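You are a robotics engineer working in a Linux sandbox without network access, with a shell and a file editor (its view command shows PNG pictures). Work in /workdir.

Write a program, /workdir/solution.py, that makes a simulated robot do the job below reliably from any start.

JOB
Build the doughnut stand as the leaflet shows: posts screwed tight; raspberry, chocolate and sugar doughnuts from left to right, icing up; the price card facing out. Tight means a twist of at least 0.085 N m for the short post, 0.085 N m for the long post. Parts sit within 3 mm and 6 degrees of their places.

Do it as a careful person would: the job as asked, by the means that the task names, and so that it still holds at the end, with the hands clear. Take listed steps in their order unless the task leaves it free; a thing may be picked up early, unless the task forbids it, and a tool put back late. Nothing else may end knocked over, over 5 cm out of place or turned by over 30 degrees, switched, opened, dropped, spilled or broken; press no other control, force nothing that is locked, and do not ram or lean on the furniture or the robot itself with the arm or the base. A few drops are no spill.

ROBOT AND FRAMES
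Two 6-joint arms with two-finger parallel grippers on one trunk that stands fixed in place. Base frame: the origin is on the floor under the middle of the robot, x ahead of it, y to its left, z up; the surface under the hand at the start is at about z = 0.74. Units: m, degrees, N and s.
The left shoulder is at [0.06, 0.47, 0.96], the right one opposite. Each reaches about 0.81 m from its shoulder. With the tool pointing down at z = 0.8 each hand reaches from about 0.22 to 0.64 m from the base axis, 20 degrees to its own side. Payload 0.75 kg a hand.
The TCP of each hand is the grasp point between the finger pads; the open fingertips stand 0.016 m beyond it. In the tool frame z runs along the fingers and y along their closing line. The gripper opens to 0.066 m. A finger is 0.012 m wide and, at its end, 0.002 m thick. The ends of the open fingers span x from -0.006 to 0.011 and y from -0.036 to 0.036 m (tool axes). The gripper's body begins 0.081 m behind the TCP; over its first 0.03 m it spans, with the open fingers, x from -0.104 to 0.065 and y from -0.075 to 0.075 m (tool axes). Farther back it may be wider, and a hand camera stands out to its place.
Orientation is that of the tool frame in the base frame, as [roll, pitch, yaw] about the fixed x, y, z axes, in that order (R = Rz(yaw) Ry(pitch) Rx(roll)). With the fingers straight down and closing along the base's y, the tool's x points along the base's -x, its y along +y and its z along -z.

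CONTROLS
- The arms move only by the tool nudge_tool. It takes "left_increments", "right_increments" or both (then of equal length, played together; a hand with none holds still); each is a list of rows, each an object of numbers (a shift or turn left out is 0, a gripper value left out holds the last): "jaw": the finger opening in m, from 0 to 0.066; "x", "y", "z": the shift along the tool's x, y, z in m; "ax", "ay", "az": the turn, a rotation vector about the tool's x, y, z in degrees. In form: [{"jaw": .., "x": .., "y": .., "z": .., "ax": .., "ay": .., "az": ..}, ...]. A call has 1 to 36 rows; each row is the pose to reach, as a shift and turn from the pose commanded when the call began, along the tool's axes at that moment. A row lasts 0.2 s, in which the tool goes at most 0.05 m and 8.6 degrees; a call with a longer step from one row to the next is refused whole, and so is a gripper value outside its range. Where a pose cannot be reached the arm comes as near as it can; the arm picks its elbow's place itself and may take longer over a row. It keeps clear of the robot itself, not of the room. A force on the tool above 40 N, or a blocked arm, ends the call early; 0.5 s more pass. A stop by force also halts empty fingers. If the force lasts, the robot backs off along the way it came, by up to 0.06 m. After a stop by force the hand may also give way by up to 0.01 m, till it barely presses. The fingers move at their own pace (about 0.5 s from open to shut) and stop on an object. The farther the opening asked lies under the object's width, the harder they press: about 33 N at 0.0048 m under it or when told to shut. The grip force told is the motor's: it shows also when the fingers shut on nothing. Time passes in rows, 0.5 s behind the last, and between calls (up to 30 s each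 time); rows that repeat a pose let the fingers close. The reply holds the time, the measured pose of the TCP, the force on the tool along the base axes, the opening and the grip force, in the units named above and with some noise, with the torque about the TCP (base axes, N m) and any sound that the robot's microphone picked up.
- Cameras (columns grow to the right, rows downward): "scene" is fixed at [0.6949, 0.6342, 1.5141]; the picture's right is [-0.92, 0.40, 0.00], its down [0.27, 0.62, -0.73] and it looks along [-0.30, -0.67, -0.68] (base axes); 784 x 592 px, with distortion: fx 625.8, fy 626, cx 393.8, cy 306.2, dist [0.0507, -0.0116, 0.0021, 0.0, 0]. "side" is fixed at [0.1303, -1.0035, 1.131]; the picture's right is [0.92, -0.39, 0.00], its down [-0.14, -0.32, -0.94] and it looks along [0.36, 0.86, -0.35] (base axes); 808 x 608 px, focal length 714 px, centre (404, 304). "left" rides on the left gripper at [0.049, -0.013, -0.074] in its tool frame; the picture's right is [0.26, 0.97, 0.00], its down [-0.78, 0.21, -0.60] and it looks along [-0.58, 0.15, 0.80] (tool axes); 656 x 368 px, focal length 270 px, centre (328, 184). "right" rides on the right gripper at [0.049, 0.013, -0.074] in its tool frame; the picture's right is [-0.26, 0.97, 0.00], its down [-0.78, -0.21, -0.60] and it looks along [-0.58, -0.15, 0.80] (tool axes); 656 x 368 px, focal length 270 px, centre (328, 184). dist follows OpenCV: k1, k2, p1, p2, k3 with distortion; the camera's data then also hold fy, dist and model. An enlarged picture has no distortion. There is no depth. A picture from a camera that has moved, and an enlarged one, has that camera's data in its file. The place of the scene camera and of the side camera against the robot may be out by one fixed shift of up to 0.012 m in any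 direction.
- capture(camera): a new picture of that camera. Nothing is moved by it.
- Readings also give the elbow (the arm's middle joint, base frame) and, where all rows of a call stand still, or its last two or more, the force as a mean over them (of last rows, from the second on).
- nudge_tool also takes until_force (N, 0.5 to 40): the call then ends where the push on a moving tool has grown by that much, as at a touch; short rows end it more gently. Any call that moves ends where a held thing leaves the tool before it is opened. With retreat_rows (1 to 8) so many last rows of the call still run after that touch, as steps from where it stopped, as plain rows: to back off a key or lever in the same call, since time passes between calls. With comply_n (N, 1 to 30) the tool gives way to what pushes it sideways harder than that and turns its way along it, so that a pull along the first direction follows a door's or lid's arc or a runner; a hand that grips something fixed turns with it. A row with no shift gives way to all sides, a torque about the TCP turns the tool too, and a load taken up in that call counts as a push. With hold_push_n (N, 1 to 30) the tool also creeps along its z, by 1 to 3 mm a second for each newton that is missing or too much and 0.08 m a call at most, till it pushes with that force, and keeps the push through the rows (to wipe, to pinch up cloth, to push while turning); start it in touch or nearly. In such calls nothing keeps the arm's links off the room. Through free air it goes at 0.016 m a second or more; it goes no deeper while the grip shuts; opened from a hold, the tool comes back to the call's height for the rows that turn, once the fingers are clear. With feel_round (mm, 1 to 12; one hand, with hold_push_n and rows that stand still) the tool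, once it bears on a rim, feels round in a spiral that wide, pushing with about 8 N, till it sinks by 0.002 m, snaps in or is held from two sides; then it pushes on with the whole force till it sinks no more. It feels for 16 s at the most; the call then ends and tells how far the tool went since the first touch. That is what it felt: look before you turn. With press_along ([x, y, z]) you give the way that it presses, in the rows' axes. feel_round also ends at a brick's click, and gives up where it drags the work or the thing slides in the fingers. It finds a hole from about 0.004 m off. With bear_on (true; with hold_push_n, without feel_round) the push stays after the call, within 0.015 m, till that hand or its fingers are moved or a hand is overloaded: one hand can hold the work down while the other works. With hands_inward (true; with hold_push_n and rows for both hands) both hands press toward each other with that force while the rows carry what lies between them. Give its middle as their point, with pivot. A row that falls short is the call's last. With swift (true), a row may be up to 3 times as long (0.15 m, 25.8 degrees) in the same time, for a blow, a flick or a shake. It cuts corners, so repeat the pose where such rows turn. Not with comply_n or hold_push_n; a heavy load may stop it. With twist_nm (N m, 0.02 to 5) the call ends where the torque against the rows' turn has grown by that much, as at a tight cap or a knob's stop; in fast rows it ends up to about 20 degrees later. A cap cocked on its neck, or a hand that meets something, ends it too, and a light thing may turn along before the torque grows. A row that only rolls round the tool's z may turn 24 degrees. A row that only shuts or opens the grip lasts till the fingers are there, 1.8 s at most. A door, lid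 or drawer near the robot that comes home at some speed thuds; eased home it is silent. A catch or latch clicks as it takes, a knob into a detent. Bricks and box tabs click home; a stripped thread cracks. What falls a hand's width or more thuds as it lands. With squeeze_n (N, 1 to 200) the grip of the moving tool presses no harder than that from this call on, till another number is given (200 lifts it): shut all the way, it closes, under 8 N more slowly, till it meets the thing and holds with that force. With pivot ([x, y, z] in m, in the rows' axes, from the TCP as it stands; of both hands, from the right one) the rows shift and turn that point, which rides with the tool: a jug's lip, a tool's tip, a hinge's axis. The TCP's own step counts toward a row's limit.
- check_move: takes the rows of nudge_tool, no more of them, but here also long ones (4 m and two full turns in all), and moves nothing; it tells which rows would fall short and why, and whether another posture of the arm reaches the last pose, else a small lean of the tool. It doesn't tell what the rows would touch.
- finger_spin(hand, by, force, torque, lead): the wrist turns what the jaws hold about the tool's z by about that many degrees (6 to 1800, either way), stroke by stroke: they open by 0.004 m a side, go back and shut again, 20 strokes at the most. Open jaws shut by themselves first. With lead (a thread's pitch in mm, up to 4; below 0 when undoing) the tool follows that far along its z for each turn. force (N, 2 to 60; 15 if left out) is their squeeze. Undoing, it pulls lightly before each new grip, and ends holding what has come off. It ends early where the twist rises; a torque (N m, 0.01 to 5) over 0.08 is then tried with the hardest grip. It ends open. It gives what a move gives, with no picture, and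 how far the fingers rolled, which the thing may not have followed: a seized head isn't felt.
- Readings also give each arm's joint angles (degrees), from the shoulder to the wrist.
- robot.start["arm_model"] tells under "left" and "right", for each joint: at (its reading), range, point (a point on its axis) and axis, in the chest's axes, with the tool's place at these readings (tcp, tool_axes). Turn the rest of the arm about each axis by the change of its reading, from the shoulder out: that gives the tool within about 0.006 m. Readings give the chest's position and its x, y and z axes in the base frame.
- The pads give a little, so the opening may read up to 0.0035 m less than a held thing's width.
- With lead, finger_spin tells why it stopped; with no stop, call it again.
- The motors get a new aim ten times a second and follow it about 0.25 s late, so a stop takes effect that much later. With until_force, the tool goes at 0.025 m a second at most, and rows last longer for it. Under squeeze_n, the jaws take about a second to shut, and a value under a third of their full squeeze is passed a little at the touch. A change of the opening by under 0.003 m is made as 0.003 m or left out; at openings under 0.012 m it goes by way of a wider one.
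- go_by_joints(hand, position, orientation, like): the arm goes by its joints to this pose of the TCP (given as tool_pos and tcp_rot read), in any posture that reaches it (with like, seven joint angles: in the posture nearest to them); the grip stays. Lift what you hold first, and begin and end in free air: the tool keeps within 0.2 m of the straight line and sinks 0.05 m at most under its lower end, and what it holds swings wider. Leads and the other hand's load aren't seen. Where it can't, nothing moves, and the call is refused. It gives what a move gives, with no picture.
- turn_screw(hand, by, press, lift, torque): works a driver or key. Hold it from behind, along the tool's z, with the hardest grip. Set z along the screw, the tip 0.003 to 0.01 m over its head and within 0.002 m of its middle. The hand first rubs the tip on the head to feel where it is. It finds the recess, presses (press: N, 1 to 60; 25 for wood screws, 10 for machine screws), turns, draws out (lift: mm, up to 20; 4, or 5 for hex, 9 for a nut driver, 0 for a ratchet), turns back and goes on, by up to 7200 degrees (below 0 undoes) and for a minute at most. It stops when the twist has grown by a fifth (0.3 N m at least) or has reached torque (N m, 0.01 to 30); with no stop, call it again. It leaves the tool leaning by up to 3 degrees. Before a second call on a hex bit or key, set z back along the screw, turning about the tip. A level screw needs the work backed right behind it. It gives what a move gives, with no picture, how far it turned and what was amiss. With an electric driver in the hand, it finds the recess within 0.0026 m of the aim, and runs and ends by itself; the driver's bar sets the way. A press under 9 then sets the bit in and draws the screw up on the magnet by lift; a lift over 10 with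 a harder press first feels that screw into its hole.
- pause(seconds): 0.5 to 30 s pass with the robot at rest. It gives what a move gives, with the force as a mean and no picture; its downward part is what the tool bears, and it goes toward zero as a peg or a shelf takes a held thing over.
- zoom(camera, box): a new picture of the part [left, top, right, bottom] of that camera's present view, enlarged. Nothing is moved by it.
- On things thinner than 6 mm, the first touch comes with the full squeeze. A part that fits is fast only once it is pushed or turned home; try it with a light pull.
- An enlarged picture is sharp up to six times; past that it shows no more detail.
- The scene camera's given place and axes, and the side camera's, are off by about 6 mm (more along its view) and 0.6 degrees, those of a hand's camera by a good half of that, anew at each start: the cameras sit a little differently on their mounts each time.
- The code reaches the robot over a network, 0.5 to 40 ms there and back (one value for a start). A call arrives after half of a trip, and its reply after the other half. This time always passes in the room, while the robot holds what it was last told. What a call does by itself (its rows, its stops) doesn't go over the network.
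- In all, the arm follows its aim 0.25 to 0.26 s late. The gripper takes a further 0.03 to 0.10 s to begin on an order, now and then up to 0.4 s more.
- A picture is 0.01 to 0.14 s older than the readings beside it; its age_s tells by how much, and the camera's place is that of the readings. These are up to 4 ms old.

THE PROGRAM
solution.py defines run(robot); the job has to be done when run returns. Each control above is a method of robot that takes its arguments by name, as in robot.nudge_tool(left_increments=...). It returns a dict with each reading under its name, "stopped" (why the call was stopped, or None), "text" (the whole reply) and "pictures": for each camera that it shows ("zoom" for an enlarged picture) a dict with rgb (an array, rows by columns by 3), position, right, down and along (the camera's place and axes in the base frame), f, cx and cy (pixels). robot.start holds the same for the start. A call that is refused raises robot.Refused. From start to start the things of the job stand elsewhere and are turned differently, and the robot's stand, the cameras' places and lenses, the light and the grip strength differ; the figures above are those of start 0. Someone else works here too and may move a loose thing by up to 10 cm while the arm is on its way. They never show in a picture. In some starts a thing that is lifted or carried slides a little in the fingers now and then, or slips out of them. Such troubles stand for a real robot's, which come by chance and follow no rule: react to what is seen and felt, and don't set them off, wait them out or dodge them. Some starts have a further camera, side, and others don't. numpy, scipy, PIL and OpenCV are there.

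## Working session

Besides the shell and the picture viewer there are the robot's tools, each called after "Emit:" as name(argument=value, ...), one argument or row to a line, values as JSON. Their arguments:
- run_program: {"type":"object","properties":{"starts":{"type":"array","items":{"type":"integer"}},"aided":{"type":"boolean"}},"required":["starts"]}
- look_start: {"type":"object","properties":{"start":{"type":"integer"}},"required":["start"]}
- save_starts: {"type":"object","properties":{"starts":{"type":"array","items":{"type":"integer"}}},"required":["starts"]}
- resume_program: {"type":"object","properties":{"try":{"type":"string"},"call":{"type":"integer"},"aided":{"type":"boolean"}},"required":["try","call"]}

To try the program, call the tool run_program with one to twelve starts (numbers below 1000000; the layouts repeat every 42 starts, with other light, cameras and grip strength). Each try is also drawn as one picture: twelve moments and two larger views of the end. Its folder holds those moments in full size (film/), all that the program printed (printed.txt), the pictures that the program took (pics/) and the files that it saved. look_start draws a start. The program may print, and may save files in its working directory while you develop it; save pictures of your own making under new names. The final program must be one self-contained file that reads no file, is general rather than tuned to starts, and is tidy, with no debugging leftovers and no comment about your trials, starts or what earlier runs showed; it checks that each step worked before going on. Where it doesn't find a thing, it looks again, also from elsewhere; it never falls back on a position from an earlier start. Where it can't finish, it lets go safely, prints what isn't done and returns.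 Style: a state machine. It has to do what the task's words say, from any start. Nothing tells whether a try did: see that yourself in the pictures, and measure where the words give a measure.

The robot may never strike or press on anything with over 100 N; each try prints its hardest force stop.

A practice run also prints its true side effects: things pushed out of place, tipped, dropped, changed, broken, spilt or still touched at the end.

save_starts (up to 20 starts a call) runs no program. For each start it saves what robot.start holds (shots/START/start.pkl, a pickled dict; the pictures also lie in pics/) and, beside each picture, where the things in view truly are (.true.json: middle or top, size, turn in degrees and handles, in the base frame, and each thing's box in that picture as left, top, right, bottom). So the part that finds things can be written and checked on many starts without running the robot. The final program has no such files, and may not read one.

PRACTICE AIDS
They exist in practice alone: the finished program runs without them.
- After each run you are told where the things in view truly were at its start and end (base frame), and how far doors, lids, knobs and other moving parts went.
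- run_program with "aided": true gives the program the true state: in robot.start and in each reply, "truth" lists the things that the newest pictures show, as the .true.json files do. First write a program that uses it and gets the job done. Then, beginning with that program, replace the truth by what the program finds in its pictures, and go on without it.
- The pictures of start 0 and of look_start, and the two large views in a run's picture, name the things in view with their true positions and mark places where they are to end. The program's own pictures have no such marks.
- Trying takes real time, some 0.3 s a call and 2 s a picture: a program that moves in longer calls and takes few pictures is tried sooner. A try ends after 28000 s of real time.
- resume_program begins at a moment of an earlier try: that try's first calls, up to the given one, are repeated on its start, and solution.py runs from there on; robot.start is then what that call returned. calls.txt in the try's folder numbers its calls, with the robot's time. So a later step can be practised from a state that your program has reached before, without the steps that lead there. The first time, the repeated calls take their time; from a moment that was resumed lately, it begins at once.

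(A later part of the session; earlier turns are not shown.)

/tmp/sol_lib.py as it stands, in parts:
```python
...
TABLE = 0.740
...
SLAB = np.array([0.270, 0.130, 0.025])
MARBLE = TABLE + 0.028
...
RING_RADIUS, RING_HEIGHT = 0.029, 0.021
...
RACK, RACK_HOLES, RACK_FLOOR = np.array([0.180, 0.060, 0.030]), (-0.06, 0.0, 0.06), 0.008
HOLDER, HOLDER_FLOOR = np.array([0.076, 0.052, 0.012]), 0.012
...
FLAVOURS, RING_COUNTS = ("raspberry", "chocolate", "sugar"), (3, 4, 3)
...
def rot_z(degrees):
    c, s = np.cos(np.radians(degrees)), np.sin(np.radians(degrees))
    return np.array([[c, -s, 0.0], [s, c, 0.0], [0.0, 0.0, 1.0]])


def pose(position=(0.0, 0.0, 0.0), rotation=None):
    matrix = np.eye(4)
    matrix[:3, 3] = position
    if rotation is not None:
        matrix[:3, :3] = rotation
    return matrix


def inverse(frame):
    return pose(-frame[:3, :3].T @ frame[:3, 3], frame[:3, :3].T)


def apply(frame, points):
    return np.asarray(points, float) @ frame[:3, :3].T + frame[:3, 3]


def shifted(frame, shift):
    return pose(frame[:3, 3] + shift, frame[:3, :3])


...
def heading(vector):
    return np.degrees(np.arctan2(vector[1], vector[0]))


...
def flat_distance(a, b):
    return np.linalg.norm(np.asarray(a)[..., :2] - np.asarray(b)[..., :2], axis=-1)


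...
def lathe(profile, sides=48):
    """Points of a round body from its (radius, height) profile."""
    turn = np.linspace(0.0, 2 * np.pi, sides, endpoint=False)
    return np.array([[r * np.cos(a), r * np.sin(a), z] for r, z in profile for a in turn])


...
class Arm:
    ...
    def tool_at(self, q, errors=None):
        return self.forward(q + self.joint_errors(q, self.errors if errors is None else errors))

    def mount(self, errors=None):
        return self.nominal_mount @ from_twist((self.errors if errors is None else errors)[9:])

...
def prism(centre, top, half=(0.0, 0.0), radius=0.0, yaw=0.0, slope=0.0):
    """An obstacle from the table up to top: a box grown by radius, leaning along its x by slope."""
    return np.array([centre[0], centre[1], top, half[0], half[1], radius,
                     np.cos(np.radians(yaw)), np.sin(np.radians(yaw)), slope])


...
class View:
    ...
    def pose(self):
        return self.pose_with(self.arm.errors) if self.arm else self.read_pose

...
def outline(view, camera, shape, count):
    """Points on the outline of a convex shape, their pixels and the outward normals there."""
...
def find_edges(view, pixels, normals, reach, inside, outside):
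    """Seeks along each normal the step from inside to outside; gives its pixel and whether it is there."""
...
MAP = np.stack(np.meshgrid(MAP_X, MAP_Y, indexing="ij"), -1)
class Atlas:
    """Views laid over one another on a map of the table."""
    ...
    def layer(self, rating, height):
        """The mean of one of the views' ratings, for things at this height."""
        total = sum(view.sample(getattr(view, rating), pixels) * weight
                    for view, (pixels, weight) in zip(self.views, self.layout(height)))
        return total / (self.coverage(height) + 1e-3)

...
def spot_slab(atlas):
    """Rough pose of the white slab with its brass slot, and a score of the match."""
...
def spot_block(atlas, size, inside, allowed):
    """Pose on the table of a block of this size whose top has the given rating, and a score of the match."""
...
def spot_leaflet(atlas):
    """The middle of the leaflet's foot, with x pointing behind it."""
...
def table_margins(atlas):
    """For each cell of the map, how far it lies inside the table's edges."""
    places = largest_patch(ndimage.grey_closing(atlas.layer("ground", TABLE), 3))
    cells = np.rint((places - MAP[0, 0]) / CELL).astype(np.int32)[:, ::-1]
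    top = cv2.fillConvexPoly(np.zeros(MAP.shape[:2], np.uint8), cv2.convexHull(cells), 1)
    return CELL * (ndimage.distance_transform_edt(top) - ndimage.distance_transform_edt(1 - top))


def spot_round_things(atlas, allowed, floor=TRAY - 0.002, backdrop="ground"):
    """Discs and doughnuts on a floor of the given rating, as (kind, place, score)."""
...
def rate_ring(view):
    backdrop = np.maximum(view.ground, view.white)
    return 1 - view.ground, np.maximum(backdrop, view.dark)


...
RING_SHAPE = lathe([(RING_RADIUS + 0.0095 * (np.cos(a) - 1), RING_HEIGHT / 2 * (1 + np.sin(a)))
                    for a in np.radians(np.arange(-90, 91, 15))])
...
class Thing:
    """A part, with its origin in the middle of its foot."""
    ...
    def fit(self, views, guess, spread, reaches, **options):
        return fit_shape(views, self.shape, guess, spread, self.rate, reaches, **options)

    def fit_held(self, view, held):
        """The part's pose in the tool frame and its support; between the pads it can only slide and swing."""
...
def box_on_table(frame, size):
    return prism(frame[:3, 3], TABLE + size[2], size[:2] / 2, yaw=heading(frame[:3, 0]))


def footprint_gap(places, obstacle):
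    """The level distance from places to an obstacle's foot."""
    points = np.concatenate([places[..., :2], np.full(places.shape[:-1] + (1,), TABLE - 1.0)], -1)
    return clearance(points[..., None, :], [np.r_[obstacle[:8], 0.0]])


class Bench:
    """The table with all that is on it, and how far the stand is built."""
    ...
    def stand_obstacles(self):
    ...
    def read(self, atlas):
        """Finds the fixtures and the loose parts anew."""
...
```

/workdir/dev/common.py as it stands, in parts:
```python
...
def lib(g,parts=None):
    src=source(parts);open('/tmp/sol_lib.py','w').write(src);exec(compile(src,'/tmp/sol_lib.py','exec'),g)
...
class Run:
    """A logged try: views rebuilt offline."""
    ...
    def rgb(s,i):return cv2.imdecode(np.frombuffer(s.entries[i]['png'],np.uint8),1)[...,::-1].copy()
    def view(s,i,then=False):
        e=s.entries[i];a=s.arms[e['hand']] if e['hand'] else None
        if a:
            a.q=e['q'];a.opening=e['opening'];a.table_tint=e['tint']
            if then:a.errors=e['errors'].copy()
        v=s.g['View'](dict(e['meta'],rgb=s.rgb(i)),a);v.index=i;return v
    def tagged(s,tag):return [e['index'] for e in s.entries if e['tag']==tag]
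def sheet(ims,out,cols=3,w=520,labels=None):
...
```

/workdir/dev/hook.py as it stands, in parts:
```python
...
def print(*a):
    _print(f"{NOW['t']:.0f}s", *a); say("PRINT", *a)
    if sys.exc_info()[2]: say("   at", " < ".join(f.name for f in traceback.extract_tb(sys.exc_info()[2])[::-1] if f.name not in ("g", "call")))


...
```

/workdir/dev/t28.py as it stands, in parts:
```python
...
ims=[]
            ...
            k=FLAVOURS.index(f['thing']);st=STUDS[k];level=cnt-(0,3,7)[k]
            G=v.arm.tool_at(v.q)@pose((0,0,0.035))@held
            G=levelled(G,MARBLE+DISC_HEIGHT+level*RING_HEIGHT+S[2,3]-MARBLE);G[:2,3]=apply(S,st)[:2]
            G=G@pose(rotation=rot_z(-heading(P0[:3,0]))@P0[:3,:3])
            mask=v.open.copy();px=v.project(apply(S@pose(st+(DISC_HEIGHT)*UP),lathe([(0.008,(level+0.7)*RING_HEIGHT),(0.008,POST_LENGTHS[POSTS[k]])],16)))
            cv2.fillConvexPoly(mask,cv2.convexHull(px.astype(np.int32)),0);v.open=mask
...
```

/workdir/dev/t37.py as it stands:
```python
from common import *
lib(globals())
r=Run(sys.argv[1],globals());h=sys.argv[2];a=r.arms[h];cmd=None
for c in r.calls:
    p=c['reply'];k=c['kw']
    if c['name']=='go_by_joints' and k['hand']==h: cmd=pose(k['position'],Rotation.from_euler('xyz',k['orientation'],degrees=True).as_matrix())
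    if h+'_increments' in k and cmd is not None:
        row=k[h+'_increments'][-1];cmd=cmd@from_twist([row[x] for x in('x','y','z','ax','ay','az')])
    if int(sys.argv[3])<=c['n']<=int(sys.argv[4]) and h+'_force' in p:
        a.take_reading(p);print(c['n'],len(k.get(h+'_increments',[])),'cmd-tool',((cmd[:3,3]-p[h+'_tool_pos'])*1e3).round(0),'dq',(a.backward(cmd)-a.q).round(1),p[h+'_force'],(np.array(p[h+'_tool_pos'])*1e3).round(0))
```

```bash
cd /workdir && grep -v "veins\|   fit\|held" runs/028_start5/trace.txt | sed -n '120,260p' | grep -v "== call\|press\|picked" | tail -50; cd dev; python3 t37.py 028_start5 left 78 95;  python3 t37.py 028_start5 left 200 218
```

```text
1149s c758 v134 set_down [528.  16. 740.]
1159s c764 v134 pick left raspberry [529.5  15.9 740. ] tilt 20 az -40
1181s c775 v137 thread_ring 0
1196s c788 v139 pick right chocolate [ 556. -136.  746.] tilt 30 az 40
1216s c799 v142 thread_ring 1
1220s c801 v143 find_base
1234s c813 v145 ferry
1240s c815 v146 pick right chocolate [ 384. -220.  746.] tilt 0 az 40
1252s c826 v149 set_down [ 388. -172.  746.]
1260s c832 v149 ferry
1264s c834 v150 pick right chocolate [ 472. -136.  746.] tilt 20 az 40
1275s c843 v153 set_down [532. -36. 740.]
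1284s c849 v153 pick right chocolate [531.7 -35.5 740. ] tilt 30 az 40
1295s c858 v156 thread_ring 1
1299s c860 v157 find_base
1314s c872 v159 pick right chocolate [ 387.9 -171.8  746. ] tilt 30 az 180
1330s c881 v162 thread_ring 1
1336s c883 v163 find_base
1351s c896 v165 ferry
1355s c898 v166 pick right chocolate [ 556. -308.  746.] tilt 0 az 40
1367s c908 v169 set_down [ 388. -136.  746.]
1376s c914 v169 pick right chocolate [ 387.8 -135.3  746. ] tilt 30 az 170
1391s c923 v172 thread_ring 1
1397s c925 v173 find_base
1408s c934 v175 pick right sugar [ 556. -224.  746.] tilt 10 az 30
1414s c936 v176 PRINT Setback in DOUGHNUTS: a sugar is not where it was
1414s c936 v176    at measure < pick < fetch < doughnuts < work
1419s c939 v176 survey
1471s c977 v194 find_base
1474s c979 v195 bench {'disc': 0, 'card': 1, 'raspberry': 0, 'chocolate': 0, 'sugar': 3, 'short post': 0, 'long post': 0} [None, None, None] base [366.3 107. ] -81
1474s c979 v195 pick right sugar [ 472. -308.  746.] tilt 10 az 20
1492s c991 v198 thread_ring 2
1507s c1003 v200 pick right sugar [ 604. -252.  746.] tilt 10 az 20
1521s c1012 v203 thread_ring 2
1521s c1012 v203 PRINT Setback in DOUGHNUTS: there is no room to fit the sugar
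1521s c1012 v203    at hover_over < thread_ring < doughnuts < work
1524s c1014 v203 find_base
1528s c1016 v204 thread_ring 2
1528s c1016 v204 PRINT Setback in DOUGHNUTS: there is no room to fit the sugar
1528s c1016 v204    at hover_over < thread_ring < doughnuts < work
1532s c1018 v204 find_base
1539s c1022 v206 thread_ring 2
1539s c1022 v206 PRINT Setback in DOUGHNUTS: there is no room to fit the sugar
1539s c1022 v206    at hover_over < thread_ring < doughnuts < work
78 27 cmd-tool [ 4. -4. 13.] dq [-0.1 -0.8 -0.7  0.4 -0.3 -0.4] [-5.3, 5.4, 0.2] [486.  14. 840.]
80 7 cmd-tool [4. 0. 7.] dq [-0.3 -1.1  0.9  0.2 -1.1 -0.2] [0.8, -1.0, 1.4] [491.  17. 800.]
81 5 cmd-tool [ 1. -3.  9.] dq [ 0.2 -0.9  0.3  0.1 -0.6 -0.2] [-0.9, 0.1, 1.4] [490.  17. 790.]
82 1 cmd-tool [ 7. -6. 30.] dq [-0.1 -2.5 -0.3  0.1 -0.1 -0.2] [5.3, -5.9, -1.7] [491.  18. 791.]
83 1 cmd-tool [ 5. -5. 20.] dq [-0.1 -1.6 -0.4  0.2 -0.2 -0.2] [-0.2, -0.3, -0.1] [489.  18. 791.]
84 1 cmd-tool [ 4. -3. 12.] dq [-0.1 -0.8 -0.6  0.  -0.1  0. ] [-1.6, 1.6, 0.5] [492.  15. 794.]
85 5 cmd-tool [ 6. -3. 20.] dq [-0.1 -1.7 -0.2 -0.1 -0.3  0.1] [2.5, -3.6, -0.3] [491.  15. 793.]
86 3 cmd-tool [ -9. -10.  23.] dq [ 1.2 -2.4  0.2 -0.1  1.3  0.2] [16.0, -13.5, -5.4] [489.  17. 793.]
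87 5 cmd-tool [-19. -18.  21.] dq [ 2.3 -2.3  0.5  0.3  1.1  0.1] [16.0, -8.6, -6.3] [484.  20. 793.]
88 8 cmd-tool [-30. -26.  18.] dq [ 3.5 -2.   0.4  0.8  1.1  0.2] [16.5, -7.1, 0.0] [477.  21. 794.]
89 9 cmd-tool [-41. -36.   4.] dq [ 4.9 -0.2 -0.4  0.7  0.7  0.3] [6.3, 7.6, 2.5] [477.  21. 794.]
90 12 cmd-tool [-53. -38.  -3.] dq [ 5.7 -0.   0.5  1.2  0.7 -0. ] [11.3, 6.2, 7.0] [477.  21. 794.]
91 14 cmd-tool [-59. -40.  -5.] dq [ 6.2  0.1  0.6  1.8  1.  -0.4] [11.4, 6.3, 7.2] [474.  20. 793.]
92 15 cmd-tool [-63. -40.  -7.] dq [ 6.6  0.3  0.6  1.4  1.2 -0. ] [16.0, 3.7, 8.1] [467.  18. 793.]
93 15 cmd-tool [-70. -42.  -9.] dq [ 7.3  0.3  0.9  1.6  1.5 -0.2] [16.2, 5.6, 8.7] [465.  18. 793.]
94 17 cmd-tool [-73. -42. -10.] dq [ 7.5  0.3  1.2  1.9  1.2 -0.5] [-0.4, -0.9, 0.2] [458.  16. 792.]
95 0 cmd-tool [-73. -42. -10.] dq [ 7.6  0.4  1.   1.7  1.3 -0.4] [1.1, -1.7, -1.1] [458.  16. 792.]
200 8 cmd-tool [-1. -5.  6.] dq [ 0.4 -0.6  0.  -0.1 -0.5 -0.1] [0.8, -0.2, 2.1] [455.  42. 798.]
201 4 cmd-tool [ 2. -7. 10.] dq [ 0.4 -0.7 -0.4 -0.2 -0.7 -0. ] [-2.8, 2.9, 1.3] [455.  41. 789.]
202 1 cmd-tool [  5. -11.  28.] dq [ 0.4 -2.4 -0.5  0.  -0.6  0. ] [1.1, -0.6, -2.3] [455.  41. 789.]
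203 1 cmd-tool [ 7. -7. 19.] dq [-0.1 -1.4 -0.8  0.2 -0.3  0. ] [-2.7, 2.0, -0.6] [456.  40. 792.]
204 1 cmd-tool [5. 1. 6.] dq [-0.4 -0.6  0.1  0.2 -0.4 -0.1] [0.9, -1.0, 2.0] [455.  41. 791.]
205 5 cmd-tool [ 6. -5. 18.] dq [-0.  -1.5 -0.5 -0.3 -0.2  0.1] [0.8, -1.3, -0.7] [455.  41. 790.]
206 3 cmd-tool [ -9. -16.  24.] dq [ 1.6 -2.5  0.3  0.4 -0.1 -0.1] [9.3, -6.1, -4.2] [454.  41. 790.]
207 6 cmd-tool [-19. -24.  24.] dq [ 2.9 -2.5  0.2  0.2  0.3  0.3] [14.1, -5.7, -6.3] [451.  40. 790.]
208 8 cmd-tool [-20. -24.  23.] dq [ 2.9 -2.3 -0.   0.5  0.3  0.1] [10.0, -4.9, -9.9] [434.  30. 790.]
209 7 cmd-tool [-27. -31.  11.] dq [ 3.8 -0.6 -0.8  0.8 -0.4  0.1] [2.1, 11.4, 2.0] [432.  29. 790.]
210 9 cmd-tool [-35. -40.  11.] dq [ 5.  -0.3 -1.2  1.  -0.8  0.2] [0.0, 17.4, 5.0] [432.  29. 790.]
211 10 cmd-tool [-44. -46.  11.] dq [ 5.9 -0.5 -0.9  1.4 -0.9 -0.1] [0.8, 18.9, 6.4] [432.  29. 790.]
212 13 cmd-tool [-23. -31.  11.] dq [ 3.4 -0.3 -1.2  0.9 -1.  -0.1] [-3.1, 18.5, 7.6] [403.   9. 790.]
213 8 cmd-tool [-32. -36.  12.] dq [ 4.4 -0.4 -1.1  0.9 -1.1  0.1] [-0.4, 18.2, 5.7] [402.   9. 790.]
214 9 cmd-tool [-41. -41.  12.] dq [ 5.4 -0.4 -1.2  1.1 -0.9  0.1] [1.4, 18.6, 5.7] [402.   9. 790.]
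215 10 cmd-tool [-41. -41.  12.] dq [ 5.3 -0.4 -1.2  1.4 -0.9 -0.4] [1.4, 17.3, 5.3] [402.   9. 790.]
216 3 cmd-tool [ 4. -6. 18.] dq [ 0.  -1.6 -0.1 -0.1 -0.5 -0. ] [-1.0, -0.5, -0.4] [403.   9. 789.]
217 3 cmd-tool [ 5. -6. 17.] dq [-0.  -1.5 -0.4  0.2 -0.3 -0.1] [-0.2, -0.5, -1.1] [403.   9. 790.]
218 5 cmd-tool [ 6. -8. 28.] dq [-0.  -2.3 -0.7  0.1 -0.4 -0.2] [0.2, 0.4, -3.1] [403.   9. 830.]
```

```bash
cd /workdir/dev && python3 - <<'E'
s=open('t28.py').read()
s=s.replace("G=v.arm.tool_at(v.q)@pose((0,0,0.035))@held\n","G=v.arm.tool_at(v.q)@inverse(v0.arm.tool_at(v0.q))@P0\n")
s=s.replace("            G=G@pose(rotation=rot_z(-heading(P0[:3,0]))@P0[:3,:3])\n","")
s=s.replace("            cnt+=1","            cnt+=1;ims.append(v0.rgb[:,128:528]);ims.append(v.rgb[:,128:528])")
s+="\nsheet(ims[:24],'a.png',6,320)\n"
open('t28.py','w').write(s)
E
python3 t28.py 028_start21 028_start4 028_start5
```

```text
rasp 73 r seen [0.8 0.2] truth [-1.3 -0.8] pred [-0.5 -0.1] open [ 0.6 -0.2] held x 3.1 2.9 3.0 ncc 0.83 drop 10 tilt 3
rasp 78 r seen [-0.1  1.6] truth [-2.3 -1. ] pred [-0.1  0.2] open [-0.   0.2] held x 3.1 1.5 1.4 ncc 0.82 drop 4 tilt 1
rasp 83 r seen [0.2 2.6] truth [-0.9  0.7] pred [-0.5 -0.7] open [ 0.5 -0.8] held x 3.3 2.0 2.2 ncc 0.49 drop 2 tilt 0
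choc 88 r seen [4.4 0.1] truth [1.  0.8] pred [-0.3 -0.2] open [-0.4  0.3] held x 8.1 7.9 7.8 ncc 0.53 drop 20 tilt 22
choc 97 l seen [1.7 1.6] truth [-0.2 -0.5] pred [0.1 0.2] open [-0.7  0.3] held x 7.2 6.9 7.5 ncc 0.52 drop 3 tilt 19
choc 106 l seen [-0.2  0.3] truth [-1.3  0.3] pred [-0.  -0.3] open [-1.1 -1.1] held x 7.7 5.1 4.8 ncc 0.64 drop 3 tilt 16
choc 115 l seen [-2.2  1.1] truth [-2.1  0.9] pred [-0.4  0.1] open [-1.7 -0.7] held x 5.7 5.1 4.7 ncc 0.71 drop 3 tilt 17
suga 124 l seen [-1.6  0.3] truth [-0.9  0.8] pred [-0.2  0.1] open [-1.5  0.6] held x 8.3 5.8 5.8 ncc 0.56 drop 3 tilt 19
suga 133 l seen [-3.8  0.1] truth [-3.  -0.5] pred [0.1 0.1] open [-0.2 -0.9] held x 5.2 4.4 4.3 ncc 0.45 drop 4 tilt 14
suga 142 l seen [-2.8  0.6] truth [-3.  0.] pred [-0.3  0.2] open [-0.6 -0.6] held x 6.8 5.1 5.4 ncc 0.58 drop 3 tilt 17
rasp 68 r seen [-1.   0.4] truth [-0.7 -0.4] pred [0.2 0.2] open [ 0.2 -0. ] held x 9.9 8.6 8.7 ncc 0.45 drop 2 tilt 25
rasp 77 l seen [ 1.2 -0.5] truth [-0.1  0.1] pred [-0.5  0. ] open [-0.8  0. ] held x 3.5 3.1 4.3 ncc 0.86 drop 3 tilt 2
rasp 86 l seen [-0.   0.9] truth [-2.3 -0.3] pred [-0.6  0.1] open [-0.8  0.2] held x 1.9 1.0 1.6 ncc 0.84 drop 2 tilt 1
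choc 91 l seen [1.3 0.8] truth [0. 0.] pred [-0.   0.3] open [-0.9  0.9] held x 10.8 8.3 8.3 ncc 0.58 drop 8 tilt 29
choc 100 l seen [-1.1  0.4] truth [-2.2  0.2] pred [-0.1  0. ] open [-2.  -0.9] held x 2.7 2.6 2.9 ncc 0.85 drop 8 tilt 1
choc 109 l seen [0.  0.8] truth [-2.  -0.3] pred [-0.6 -0. ] open [0.1 0.9] held x 3.7 3.5 3.4 ncc 0.70 drop 4 tilt 1
choc 118 l seen [1.3 0. ] truth [-0.3  1. ] pred [ 0.1 -0.1] open [0.4 0.8] held x 1.8 2.7 2.4 ncc 0.61 drop 3 tilt 2
suga 127 l seen [-1.3 -0.1] truth [-2.  -0.6] pred [-0.2  0. ] open [ 0.  -0.2] held x 2.9 2.0 1.8 ncc 0.52 drop 9 tilt 0
suga 136 l seen [-2.8  1.2] truth [-1.8 -0.9] pred [-0. -0.] open [-0.3  0.4] held x 1.2 1.1 1.0 ncc 0.48 drop 4 tilt 5
suga 145 l seen [0.4 9.3] truth [-1.1 -1. ] pred [-0.4 -0.2] open [ 0.5 -0.7] held x 1.1 1.0 0.9 ncc 0.23 drop 3 tilt 6
rasp 120 l seen [-3.6 -1.1] truth [-2.4 -2. ] pred [ 0.1 -0.3] open [-0.4 -0.3] held x 6.5 5.9 5.9 ncc 0.47 drop 4 tilt 25
rasp 129 l seen [-2.1  0.4] truth [-1.2  1.1] pred [-0.1  0.4] open [-1.1  0.9] held x 9.4 8.9 9.1 ncc 0.76 drop 3 tilt 28
rasp 138 l seen [-2.1  0.4] truth [-2.2  0.4] pred [-0.2 -0.6] open [ 0.4 -1. ] held x 7.5 5.5 5.9 ncc 0.63 drop 3 tilt 17
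choc 143 r seen [ 1.  -0.6] truth [-0.1 -1.1] pred [-1.1  0.2] open [-0.5  0.1] held x 9.4 8.8 8.8 ncc 0.51 drop 21 tilt 30
choc 157 r seen [-0.5  0.6] truth [-1.4 -0.5] pred [0.  0.3] open [0.7 0.7] held x 11.1 9.3 9.3 ncc 0.64 drop 3 tilt 29
choc 163 r seen [ 2.9 -0.9] truth [0.1 1.1] pred [0.5 0.8] open [1.1 0.8] held x 9.8 10.6 10.9 ncc 0.58 drop 3 tilt 30
choc 173 r seen [ 3.1 -1.1] truth [-0.8 -1.6] pred [ 0.1 -0.3] open [-0.3  0.3] held x 9.6 8.8 11.0 ncc 0.56 drop 1 tilt 30
suga 199 r seen [-0.2  0.1] truth [-1.5 -0.8] pred [-0.   0.3] open [0.1 0.2] held x 4.7 4.1 4.1 ncc 0.73 drop 8 tilt 8
```

View /workdir/out/a.png

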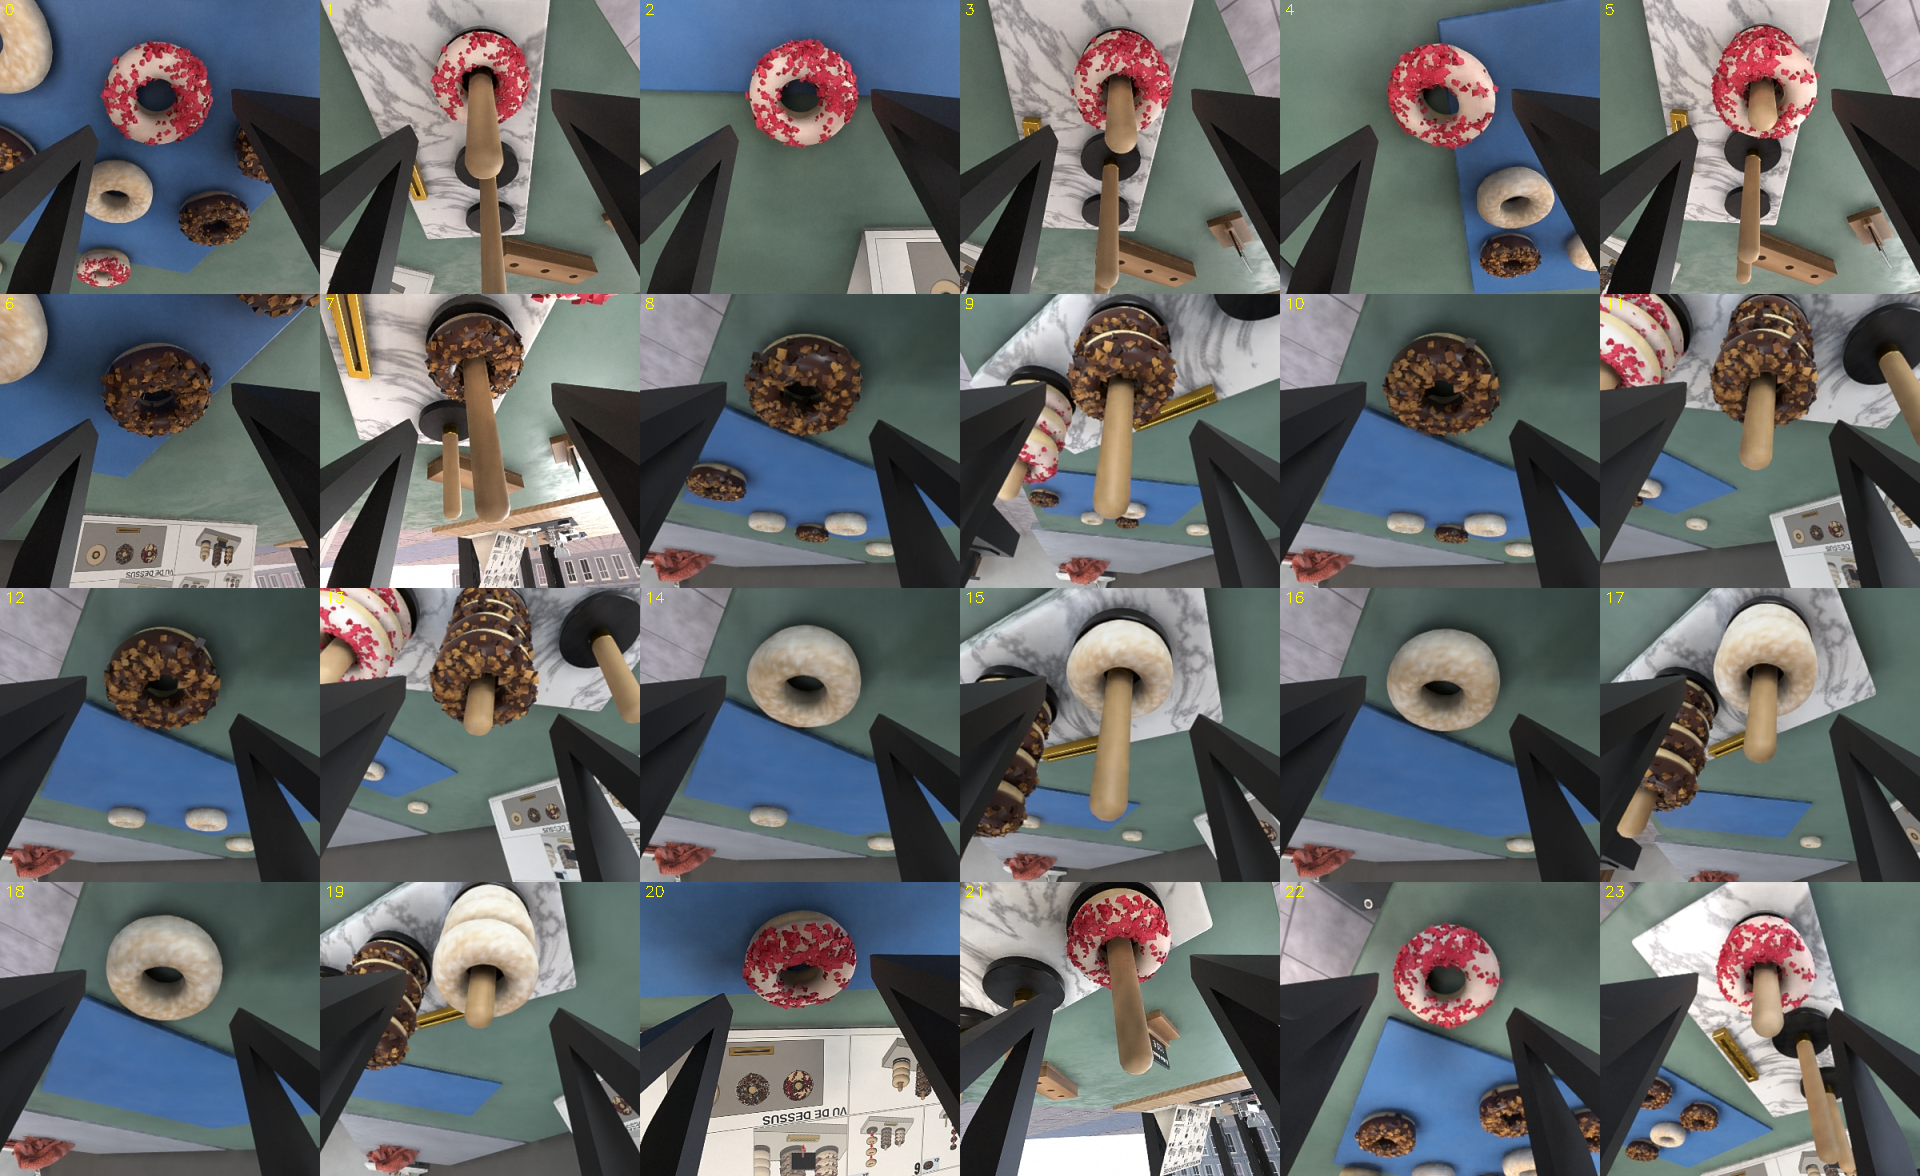

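```bash
cd /workdir/dev && cat > t38.py <<'E'
from common import *
lib(globals())
ims=[]
for name in sys.argv[1:]:
    r=Run(name,globals())
    for e in r.notes:
        if e.get('what')=='fit' and e['held'] and e['thing'] in FLAVOURS and e['tag']=='thread_ring':
            v=r.view(e['views'][0]);im=cv2.resize(v.rgb,None,fx=2,fy=2,interpolation=cv2.INTER_CUBIC)
            shape=apply(e['found'],RING_SHAPE);mid=shape.mean(0);shape=mid+(shape-mid)*(1.025,(v.opening+0.0025)/(2*RING_RADIUS),1)
            pts,px,n=outline(v,v.arm.mount(),shape,120)
            hits,good=find_edges(v,px,n,8,*rate_ring(v))
            for p,h,g in zip(px,hits,good):
                cv2.circle(im,tuple(np.int32(p*2+.5)),1,(0,255,0),-1)
                if g:cv2.circle(im,tuple(np.int32(h*2+.5)),2,(0,0,255),-1)
            ims.append(im[:640,300:1000])
sheet(ims[::2][:10],'a.png',5,380)
E
python3 t38.py 028_start21 028_start4
```

```text
(no output)
```

View /workdir/out/a.png

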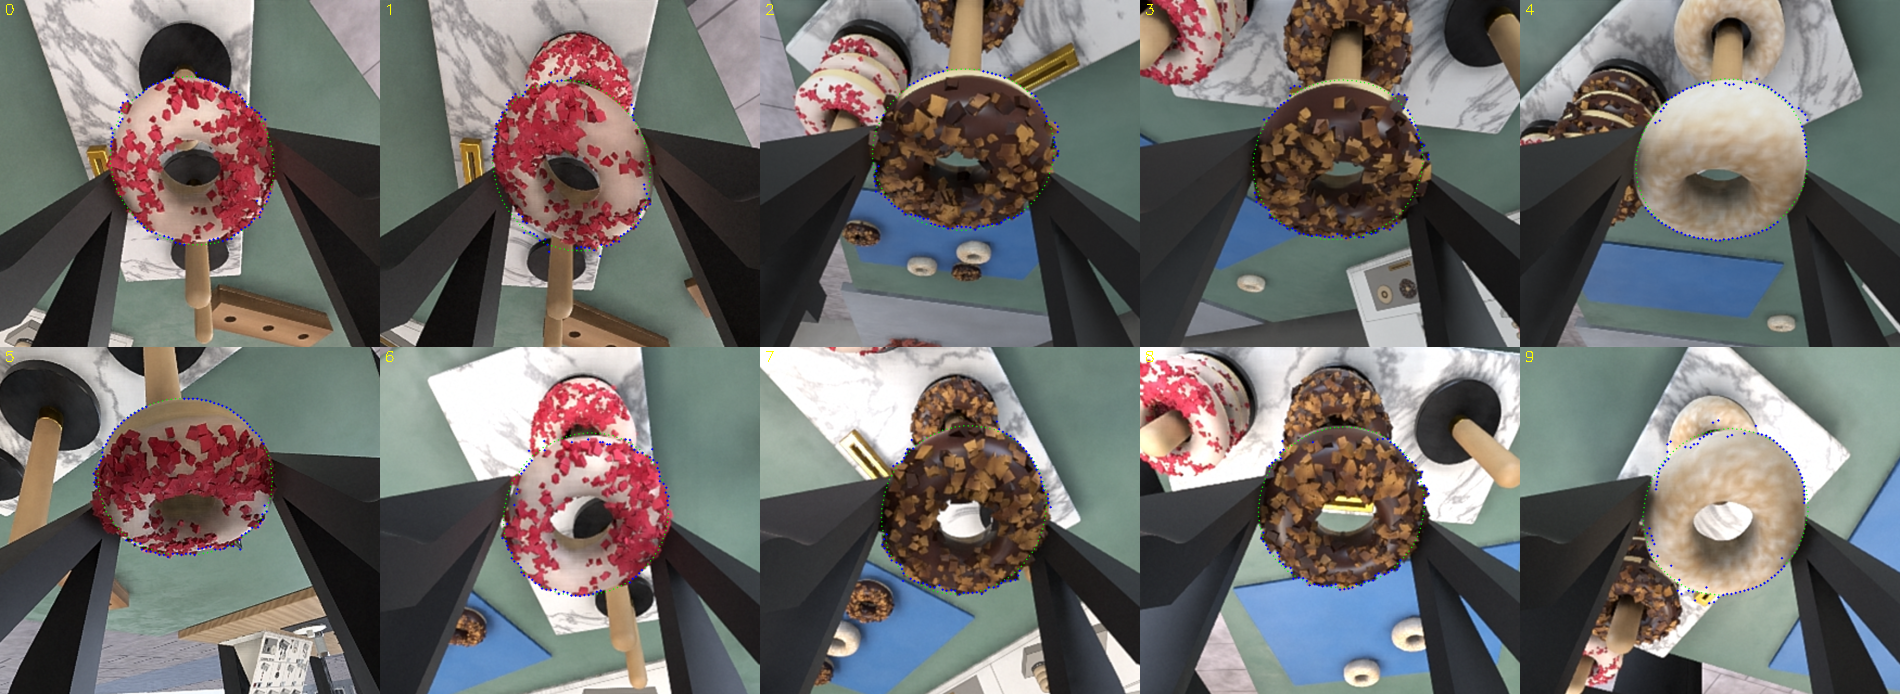

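```bash
cd /workdir/dev && cat > t39.py <<'E'
from common import *
lib(globals())
ERR={'028_start21':[-.8,-2.2,-.4,None,-.3,-1.3,-1.7,-.7,-3.1,-2.7],'028_start4':[-.9,.4,-1.7,0,-2.1,-1.4,-.4,-1.8,-1.8,-.7],'028_start5':[-2.5,-1.1,-2,None,-1.4,-.4,-.9,-1.5]}
data=[]
for name in ERR:
    r=Run(name,globals());log=r.log;cnt=0
    for i,e in enumerate(log):
        if e['kind']=='note' and e.get('what')=='veins' and r.entries[e['view']]['tag']=='thread_ring' and r.entries[e['view']+1]['tag'] in ('thread_ring','find_base') :
            fs=[x for x in log[:i] if x.get('what')=='fit'];f=fs[-1];pre=[x for x in fs if not x['held']][-1]
            if ERR[name][cnt] is not None:
                h=f['found'][0,3]-ERR[name][cnt]*1e-3
                data.append((f['thing'],h,r.view(pre['views'][-1]),pre,r.view(fs[-2]['views'][0]),fs[-2]['guess'],r.view(f['views'][0])))
            cnt+=1
def shape(R,H,w,p,lift=0):
    return lathe([(R+w*(abs(np.cos(a))**p-1),lift+H/2*(1+np.sign(a)*abs(np.sin(a))**p)) for a in np.radians(np.arange(-90,91,15))])
for args in [(.029,.021,.0095,1),(.029,.023,.0095,1),(.0285,.023,.0095,1),(.0285,.021,.0095,.8),(.0285,.021,.0095,1,.0015),(.028,.021,.0095,1,.003)]:
    out=[]
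    for kind,h,v0,pre,v1,g,v2 in data:
        t=Thing(kind,pre['guess']);t.shape=shape(*args)
        P,s0=t.fit([v0],pre['guess'],pre['spread'],pre['reaches'])
        d=(inverse(v0.arm.tool_at(v0.q))[:3,:3]@(P[:3,3]-pre['found'][:3,3]))*(1,0,1)
        g2=shifted(g,d);f1,s1=t.fit_held(v1,g2);f2,s2=t.fit_held(v2,f1)
        out.append((FLAVOURS.index(kind),(g2[0,3]-h)*1e3,(f1[0,3]-h)*1e3,(f2[0,3]-h)*1e3,s0,s1,(P[2,3]-pre['guess'][2,3])*1e3))
    o=np.array(out);print(args,'mean',o[:,1:].mean(0),'sd',o[:,1:4].std(0),'by kind',[o[o[:,0]==k][:,[1,2,6]].mean(0).round(1) for k in range(3)])
E
python3 t39.py
```

```text
(0.029, 0.021, 0.0095, 1) mean [-0.59 -1.47 -1.28  0.82  0.86  0.2 ] sd [1.2  0.86 0.85] by kind [array([-0.6, -1.5,  0.3]), array([-0.5, -1.2,  0.1]), array([-0.8, -1.7,  0.2])]
(0.029, 0.023, 0.0095, 1) mean [-0.37 -1.57 -1.34  0.82  0.84 -1.45] sd [1.26 0.9  0.8 ] by kind [array([-0.4, -1.7, -1.4]), array([-0.2, -1.4, -1.6]), array([-0.5, -1.8, -1.2])]
(0.0285, 0.023, 0.0095, 1) mean [ 0.38 -0.77 -0.5   0.83  0.83  0.  ] sd [1.24 0.89 0.85] by kind [array([ 0.3, -0.8,  0.1]), array([ 0.5, -0.6, -0.3]), array([ 0.3, -1. ,  0.4])]
(0.0285, 0.021, 0.0095, 0.8) mean [-0.19 -1.37 -1.03  0.83  0.85  0.32] sd [1.18 0.93 0.91] by kind [array([-0.2, -1.5,  0.3]), array([-0.1, -1.2,  0.2]), array([-0.2, -1.5,  0.5])]
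(0.0285, 0.021, 0.0095, 1, 0.0015) mean [ 0.51 -0.33 -0.18  0.83  0.86  0.25] sd [1.29 0.89 0.91] by kind [array([ 0.5, -0.4,  0.4]), array([0.7, 0.1, 0. ]), array([ 0.2, -0.8,  0.4])]
(0.028, 0.021, 0.0095, 1, 0.003) mean [1.66 0.82 0.94 0.83 0.86 0.35] sd [1.45 1.   1.03] by kind [array([1.6, 0.7, 0.6]), array([2. , 1.3, 0. ]), array([1.2, 0.2, 0.5])]
```

```bash
cd /workdir/dev && cat > t40.py <<'E'
from common import *
lib(globals())
r=Run('028_start5',globals())
b0=[e for e in r.notes if e.get('what')=='bench'][1]
at=Atlas([r.view(i) for i in range(35,53)])
b=Bench(list(r.arms.values()));b.stand.pose=b0['pose']
for k in('leaflet','margins','tray','rack','racked'):setattr(b,k,b0[k])
slab=b.stand_obstacles()[0]
allowed=(b.margins>0)&(footprint_gap(MAP,slab)>0.01)&(footprint_gap(MAP,box_on_table(b.rack,RACK))>0.012)
print(b0['holder'][:3,3]);print([(k,p,round(float(s),2)) for k,p,s in spot_round_things(at,allowed)])
h=TABLE+HOLDER[2];wood=np.maximum(at.layer("warm",h),0.8*(1-at.layer("ground",h)))
p,s=spot_block(at,HOLDER,wood,allowed);print(p[:3,3],s)
sheet([wood[::-1,::-1],at.layer('warm',h)[::-1,::-1]],'a.png',2,800)
E
python3 t40.py
```

```text
[0.36 0.32 0.74]
[('disc', array([0.41, 0.49]), 0.99), ('raspberry', array([ 0.4, -0.4]), 0.99), ('disc', array([0.52, 0.5 ]), 0.98), ('sugar', array([ 0.68, -0.36]), 0.98), ('disc', array([0.61, 0.15]), 0.96), ('sugar', array([ 0.47, -0.31]), 0.96), ('raspberry', array([ 0.47, -0.22]), 0.96), ('chocolate', array([ 0.47, -0.14]), 0.96), ('chocolate', array([ 0.39, -0.22]), 0.95), ('chocolate', array([ 0.56, -0.31]), 0.95), ('sugar', array([ 0.56, -0.22]), 0.94), ('chocolate', array([ 0.56, -0.14]), 0.94), ('raspberry', array([ 0.7 , -0.26]), 0.91), ('chocolate', array([0.36, 0.33]), 0.82)]
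[0.36 0.32 0.74] 0.949782
```

View /workdir/out/a.png

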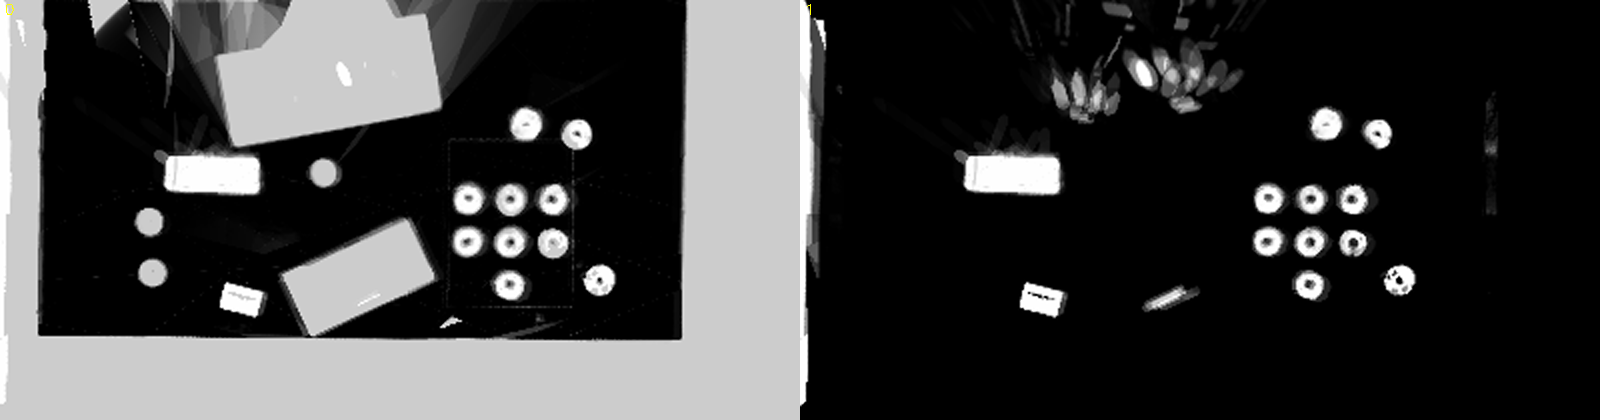

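```bash
cd /workdir/dev && cat > t41.py <<'E'
from common import *
lib(globals())
for name,rng in [('028_start5',range(35,53)),('028_start5',None),('028_start4',None),('028_start21',None),('022_start1',None),('026_start5',None)]+[(f'020_start{n}',None) for n in (18,23,1,13,2,12,19,28)]:
    r=Run(name,globals())
    at=Atlas([r.view(i) for i in (rng or r.tagged('survey')[:18])])
    m=table_margins(at);lf=spot_leaflet(at);sl=spot_slab(at)[0]
    allowed=(m>0)&(footprint_gap(MAP,prism(sl[:3,3],MARBLE,SLAB[:2]/2,yaw=heading(sl[:3,0])))>0.01)&(apply(inverse(lf),np.dstack([MAP,np.zeros(MAP.shape[:2])]))[...,0]<0.2)
    rack,sr=spot_block(at,RACK,at.layer('warm',TABLE+RACK[2]),allowed)
    allowed&=footprint_gap(MAP,box_on_table(rack,RACK))>0.012
    S=spot_round_things(at,allowed)
    h=TABLE+HOLDER[2];wood=np.maximum(at.layer("warm",h),0.8*(1-at.layer("ground",h)))
    out=[];al=allowed.copy()
    for _ in range(3):
        p,s=spot_block(at,HOLDER,wood,al);al&=flat_distance(MAP,p[:3,3])>0.05
        near=[(k[:4],round(float(x),2)) for k,pl,x in S if flat_distance(pl,p[:3,3])<0.03]
        out.append(((p[:2,3]*1e3).round(),round(float(s),2),near))
    print(name,'rack %.2f'%sr,out,len(S),[round(float(x[2]),2) for x in S[-3:]])
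E
python3 t41.py
```

```text
028_start5 rack 0.85 [(array([360., 316.]), 0.95, [('choc', 0.82)]), (array([ 708., -256.]), 0.73, [('rasp', 0.91)]), (array([ 400., -404.]), 0.66, [('rasp', 0.99)])] 14 [0.94, 0.91, 0.82]
028_start5 rack 0.89 [(array([356., 316.]), 0.93, [('choc', 0.78)]), (array([ 708., -256.]), 0.73, [('rasp', 0.9)]), (array([ 396., -400.]), 0.65, [('rasp', 0.98)])] 14 [0.94, 0.9, 0.78]
028_start4 rack 0.87 [(array([400., 324.]), 0.94, [('choc', 0.76)]), (array([ 320., -184.]), 0.66, [('choc', 0.96)]), (array([ 348., -308.]), 0.66, [('rasp', 0.95)])] 14 [0.95, 0.93, 0.76]
028_start21 rack 0.89 [(array([332., 344.]), 0.95, [('choc', 0.78)]), (array([ 588., -256.]), 0.69, [('rasp', 0.94)]), (array([ 664., -388.]), 0.67, [('suga', 0.97)])] 14 [0.96, 0.94, 0.78]
022_start1 rack 0.84 [(array([332., 288.]), 0.89, [('choc', 0.79)]), (array([ 748., -384.]), 0.72, [('suga', 0.92)]), (array([ 644., -256.]), 0.67, [('rasp', 0.92)])] 14 [0.92, 0.92, 0.79]Traceback (most recent call last):
  File "/workdir/dev/t41.py", line 6, in <module>
    m=table_margins(at);lf=spot_leaflet(at);sl=spot_slab(at)[0]
  File "/tmp/sol_lib.py", line 756, in table_margins
    top = cv2.fillConvexPoly(np.zeros(MAP.shape[:2], np.uint8), cv2.convexHull(cells), 1)
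cv2.error: OpenCV(4.12.0) /io/opencv/modules/imgproc/src/drawing.cpp:2404: error: (-215:Assertion failed) points.checkVector(2, CV_32S) >= 0 in function 'fillConvexPoly'
```

```bash
cd /workdir/dev && sed -i "s/('028_start5',range(35,53)),('028_start5',None),('028_start4',None),('028_start21',None),('022_start1',None),('026_start5',None)//" t41.py && python3 t41.py
```

```text
020_start18 rack 0.89 [(array([284., 320.]), 0.92, [('choc', 0.79)]), (array([ 320., -492.]), 0.68, [('rasp', 0.98)]), (array([ 488., -336.]), 0.66, [('choc', 0.94)])] 14 [0.94, 0.91, 0.79]
020_start23 rack 0.84 [(array([356., 224.]), 0.94, [('choc', 0.74)]), (array([ 744., -316.]), 0.79, [('rasp', 0.85)]), (array([ 528., -452.]), 0.67, [('choc', 0.95)])] 14 [0.85, 0.85, 0.74]
020_start1 rack 0.79 [(array([308., 232.]), 0.92, [('choc', 0.72)]), (array([ 620., -340.]), 0.69, [('rasp', 0.94)]), (array([ 608., -448.]), 0.64, [('suga', 0.97)])] 14 [0.93, 0.88, 0.72]
020_start13 rack 0.83 [(array([300., 372.]), 0.9, [('choc', 0.79)]), (array([ 656., -232.]), 0.68, [('rasp', 0.94)]), (array([ 736., -216.]), 0.66, [('suga', 0.88)])] 14 [0.92, 0.88, 0.79]
020_start2 rack 0.85 [(array([480., 292.]), 0.89, [('choc', 0.71)]), (array([ 640., -220.]), 0.7, [('rasp', 0.9)]), (array([ 724., -380.]), 0.69, [('suga', 0.95)])] 14 [0.9, 0.79, 0.71]
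020_start12 rack 0.89 [(array([360., 228.]), 0.94, [('choc', 0.76)]), (array([ 656., -260.]), 0.67, [('rasp', 0.9)]), (array([ 696., -416.]), 0.64, [('suga', 0.96)])] 14 [0.93, 0.9, 0.76]
020_start19 rack 0.79 [(array([308., 232.]), 0.92, [('choc', 0.72)]), (array([ 620., -340.]), 0.69, [('rasp', 0.94)]), (array([ 608., -448.]), 0.64, [('suga', 0.97)])] 14 [0.93, 0.88, 0.72]
020_start28 rack 0.85 [(array([480., 292.]), 0.89, [('choc', 0.71)]), (array([ 640., -220.]), 0.7, [('rasp', 0.9)]), (array([ 724., -380.]), 0.69, [('suga', 0.95)])] 14 [0.9, 0.79, 0.71]
```

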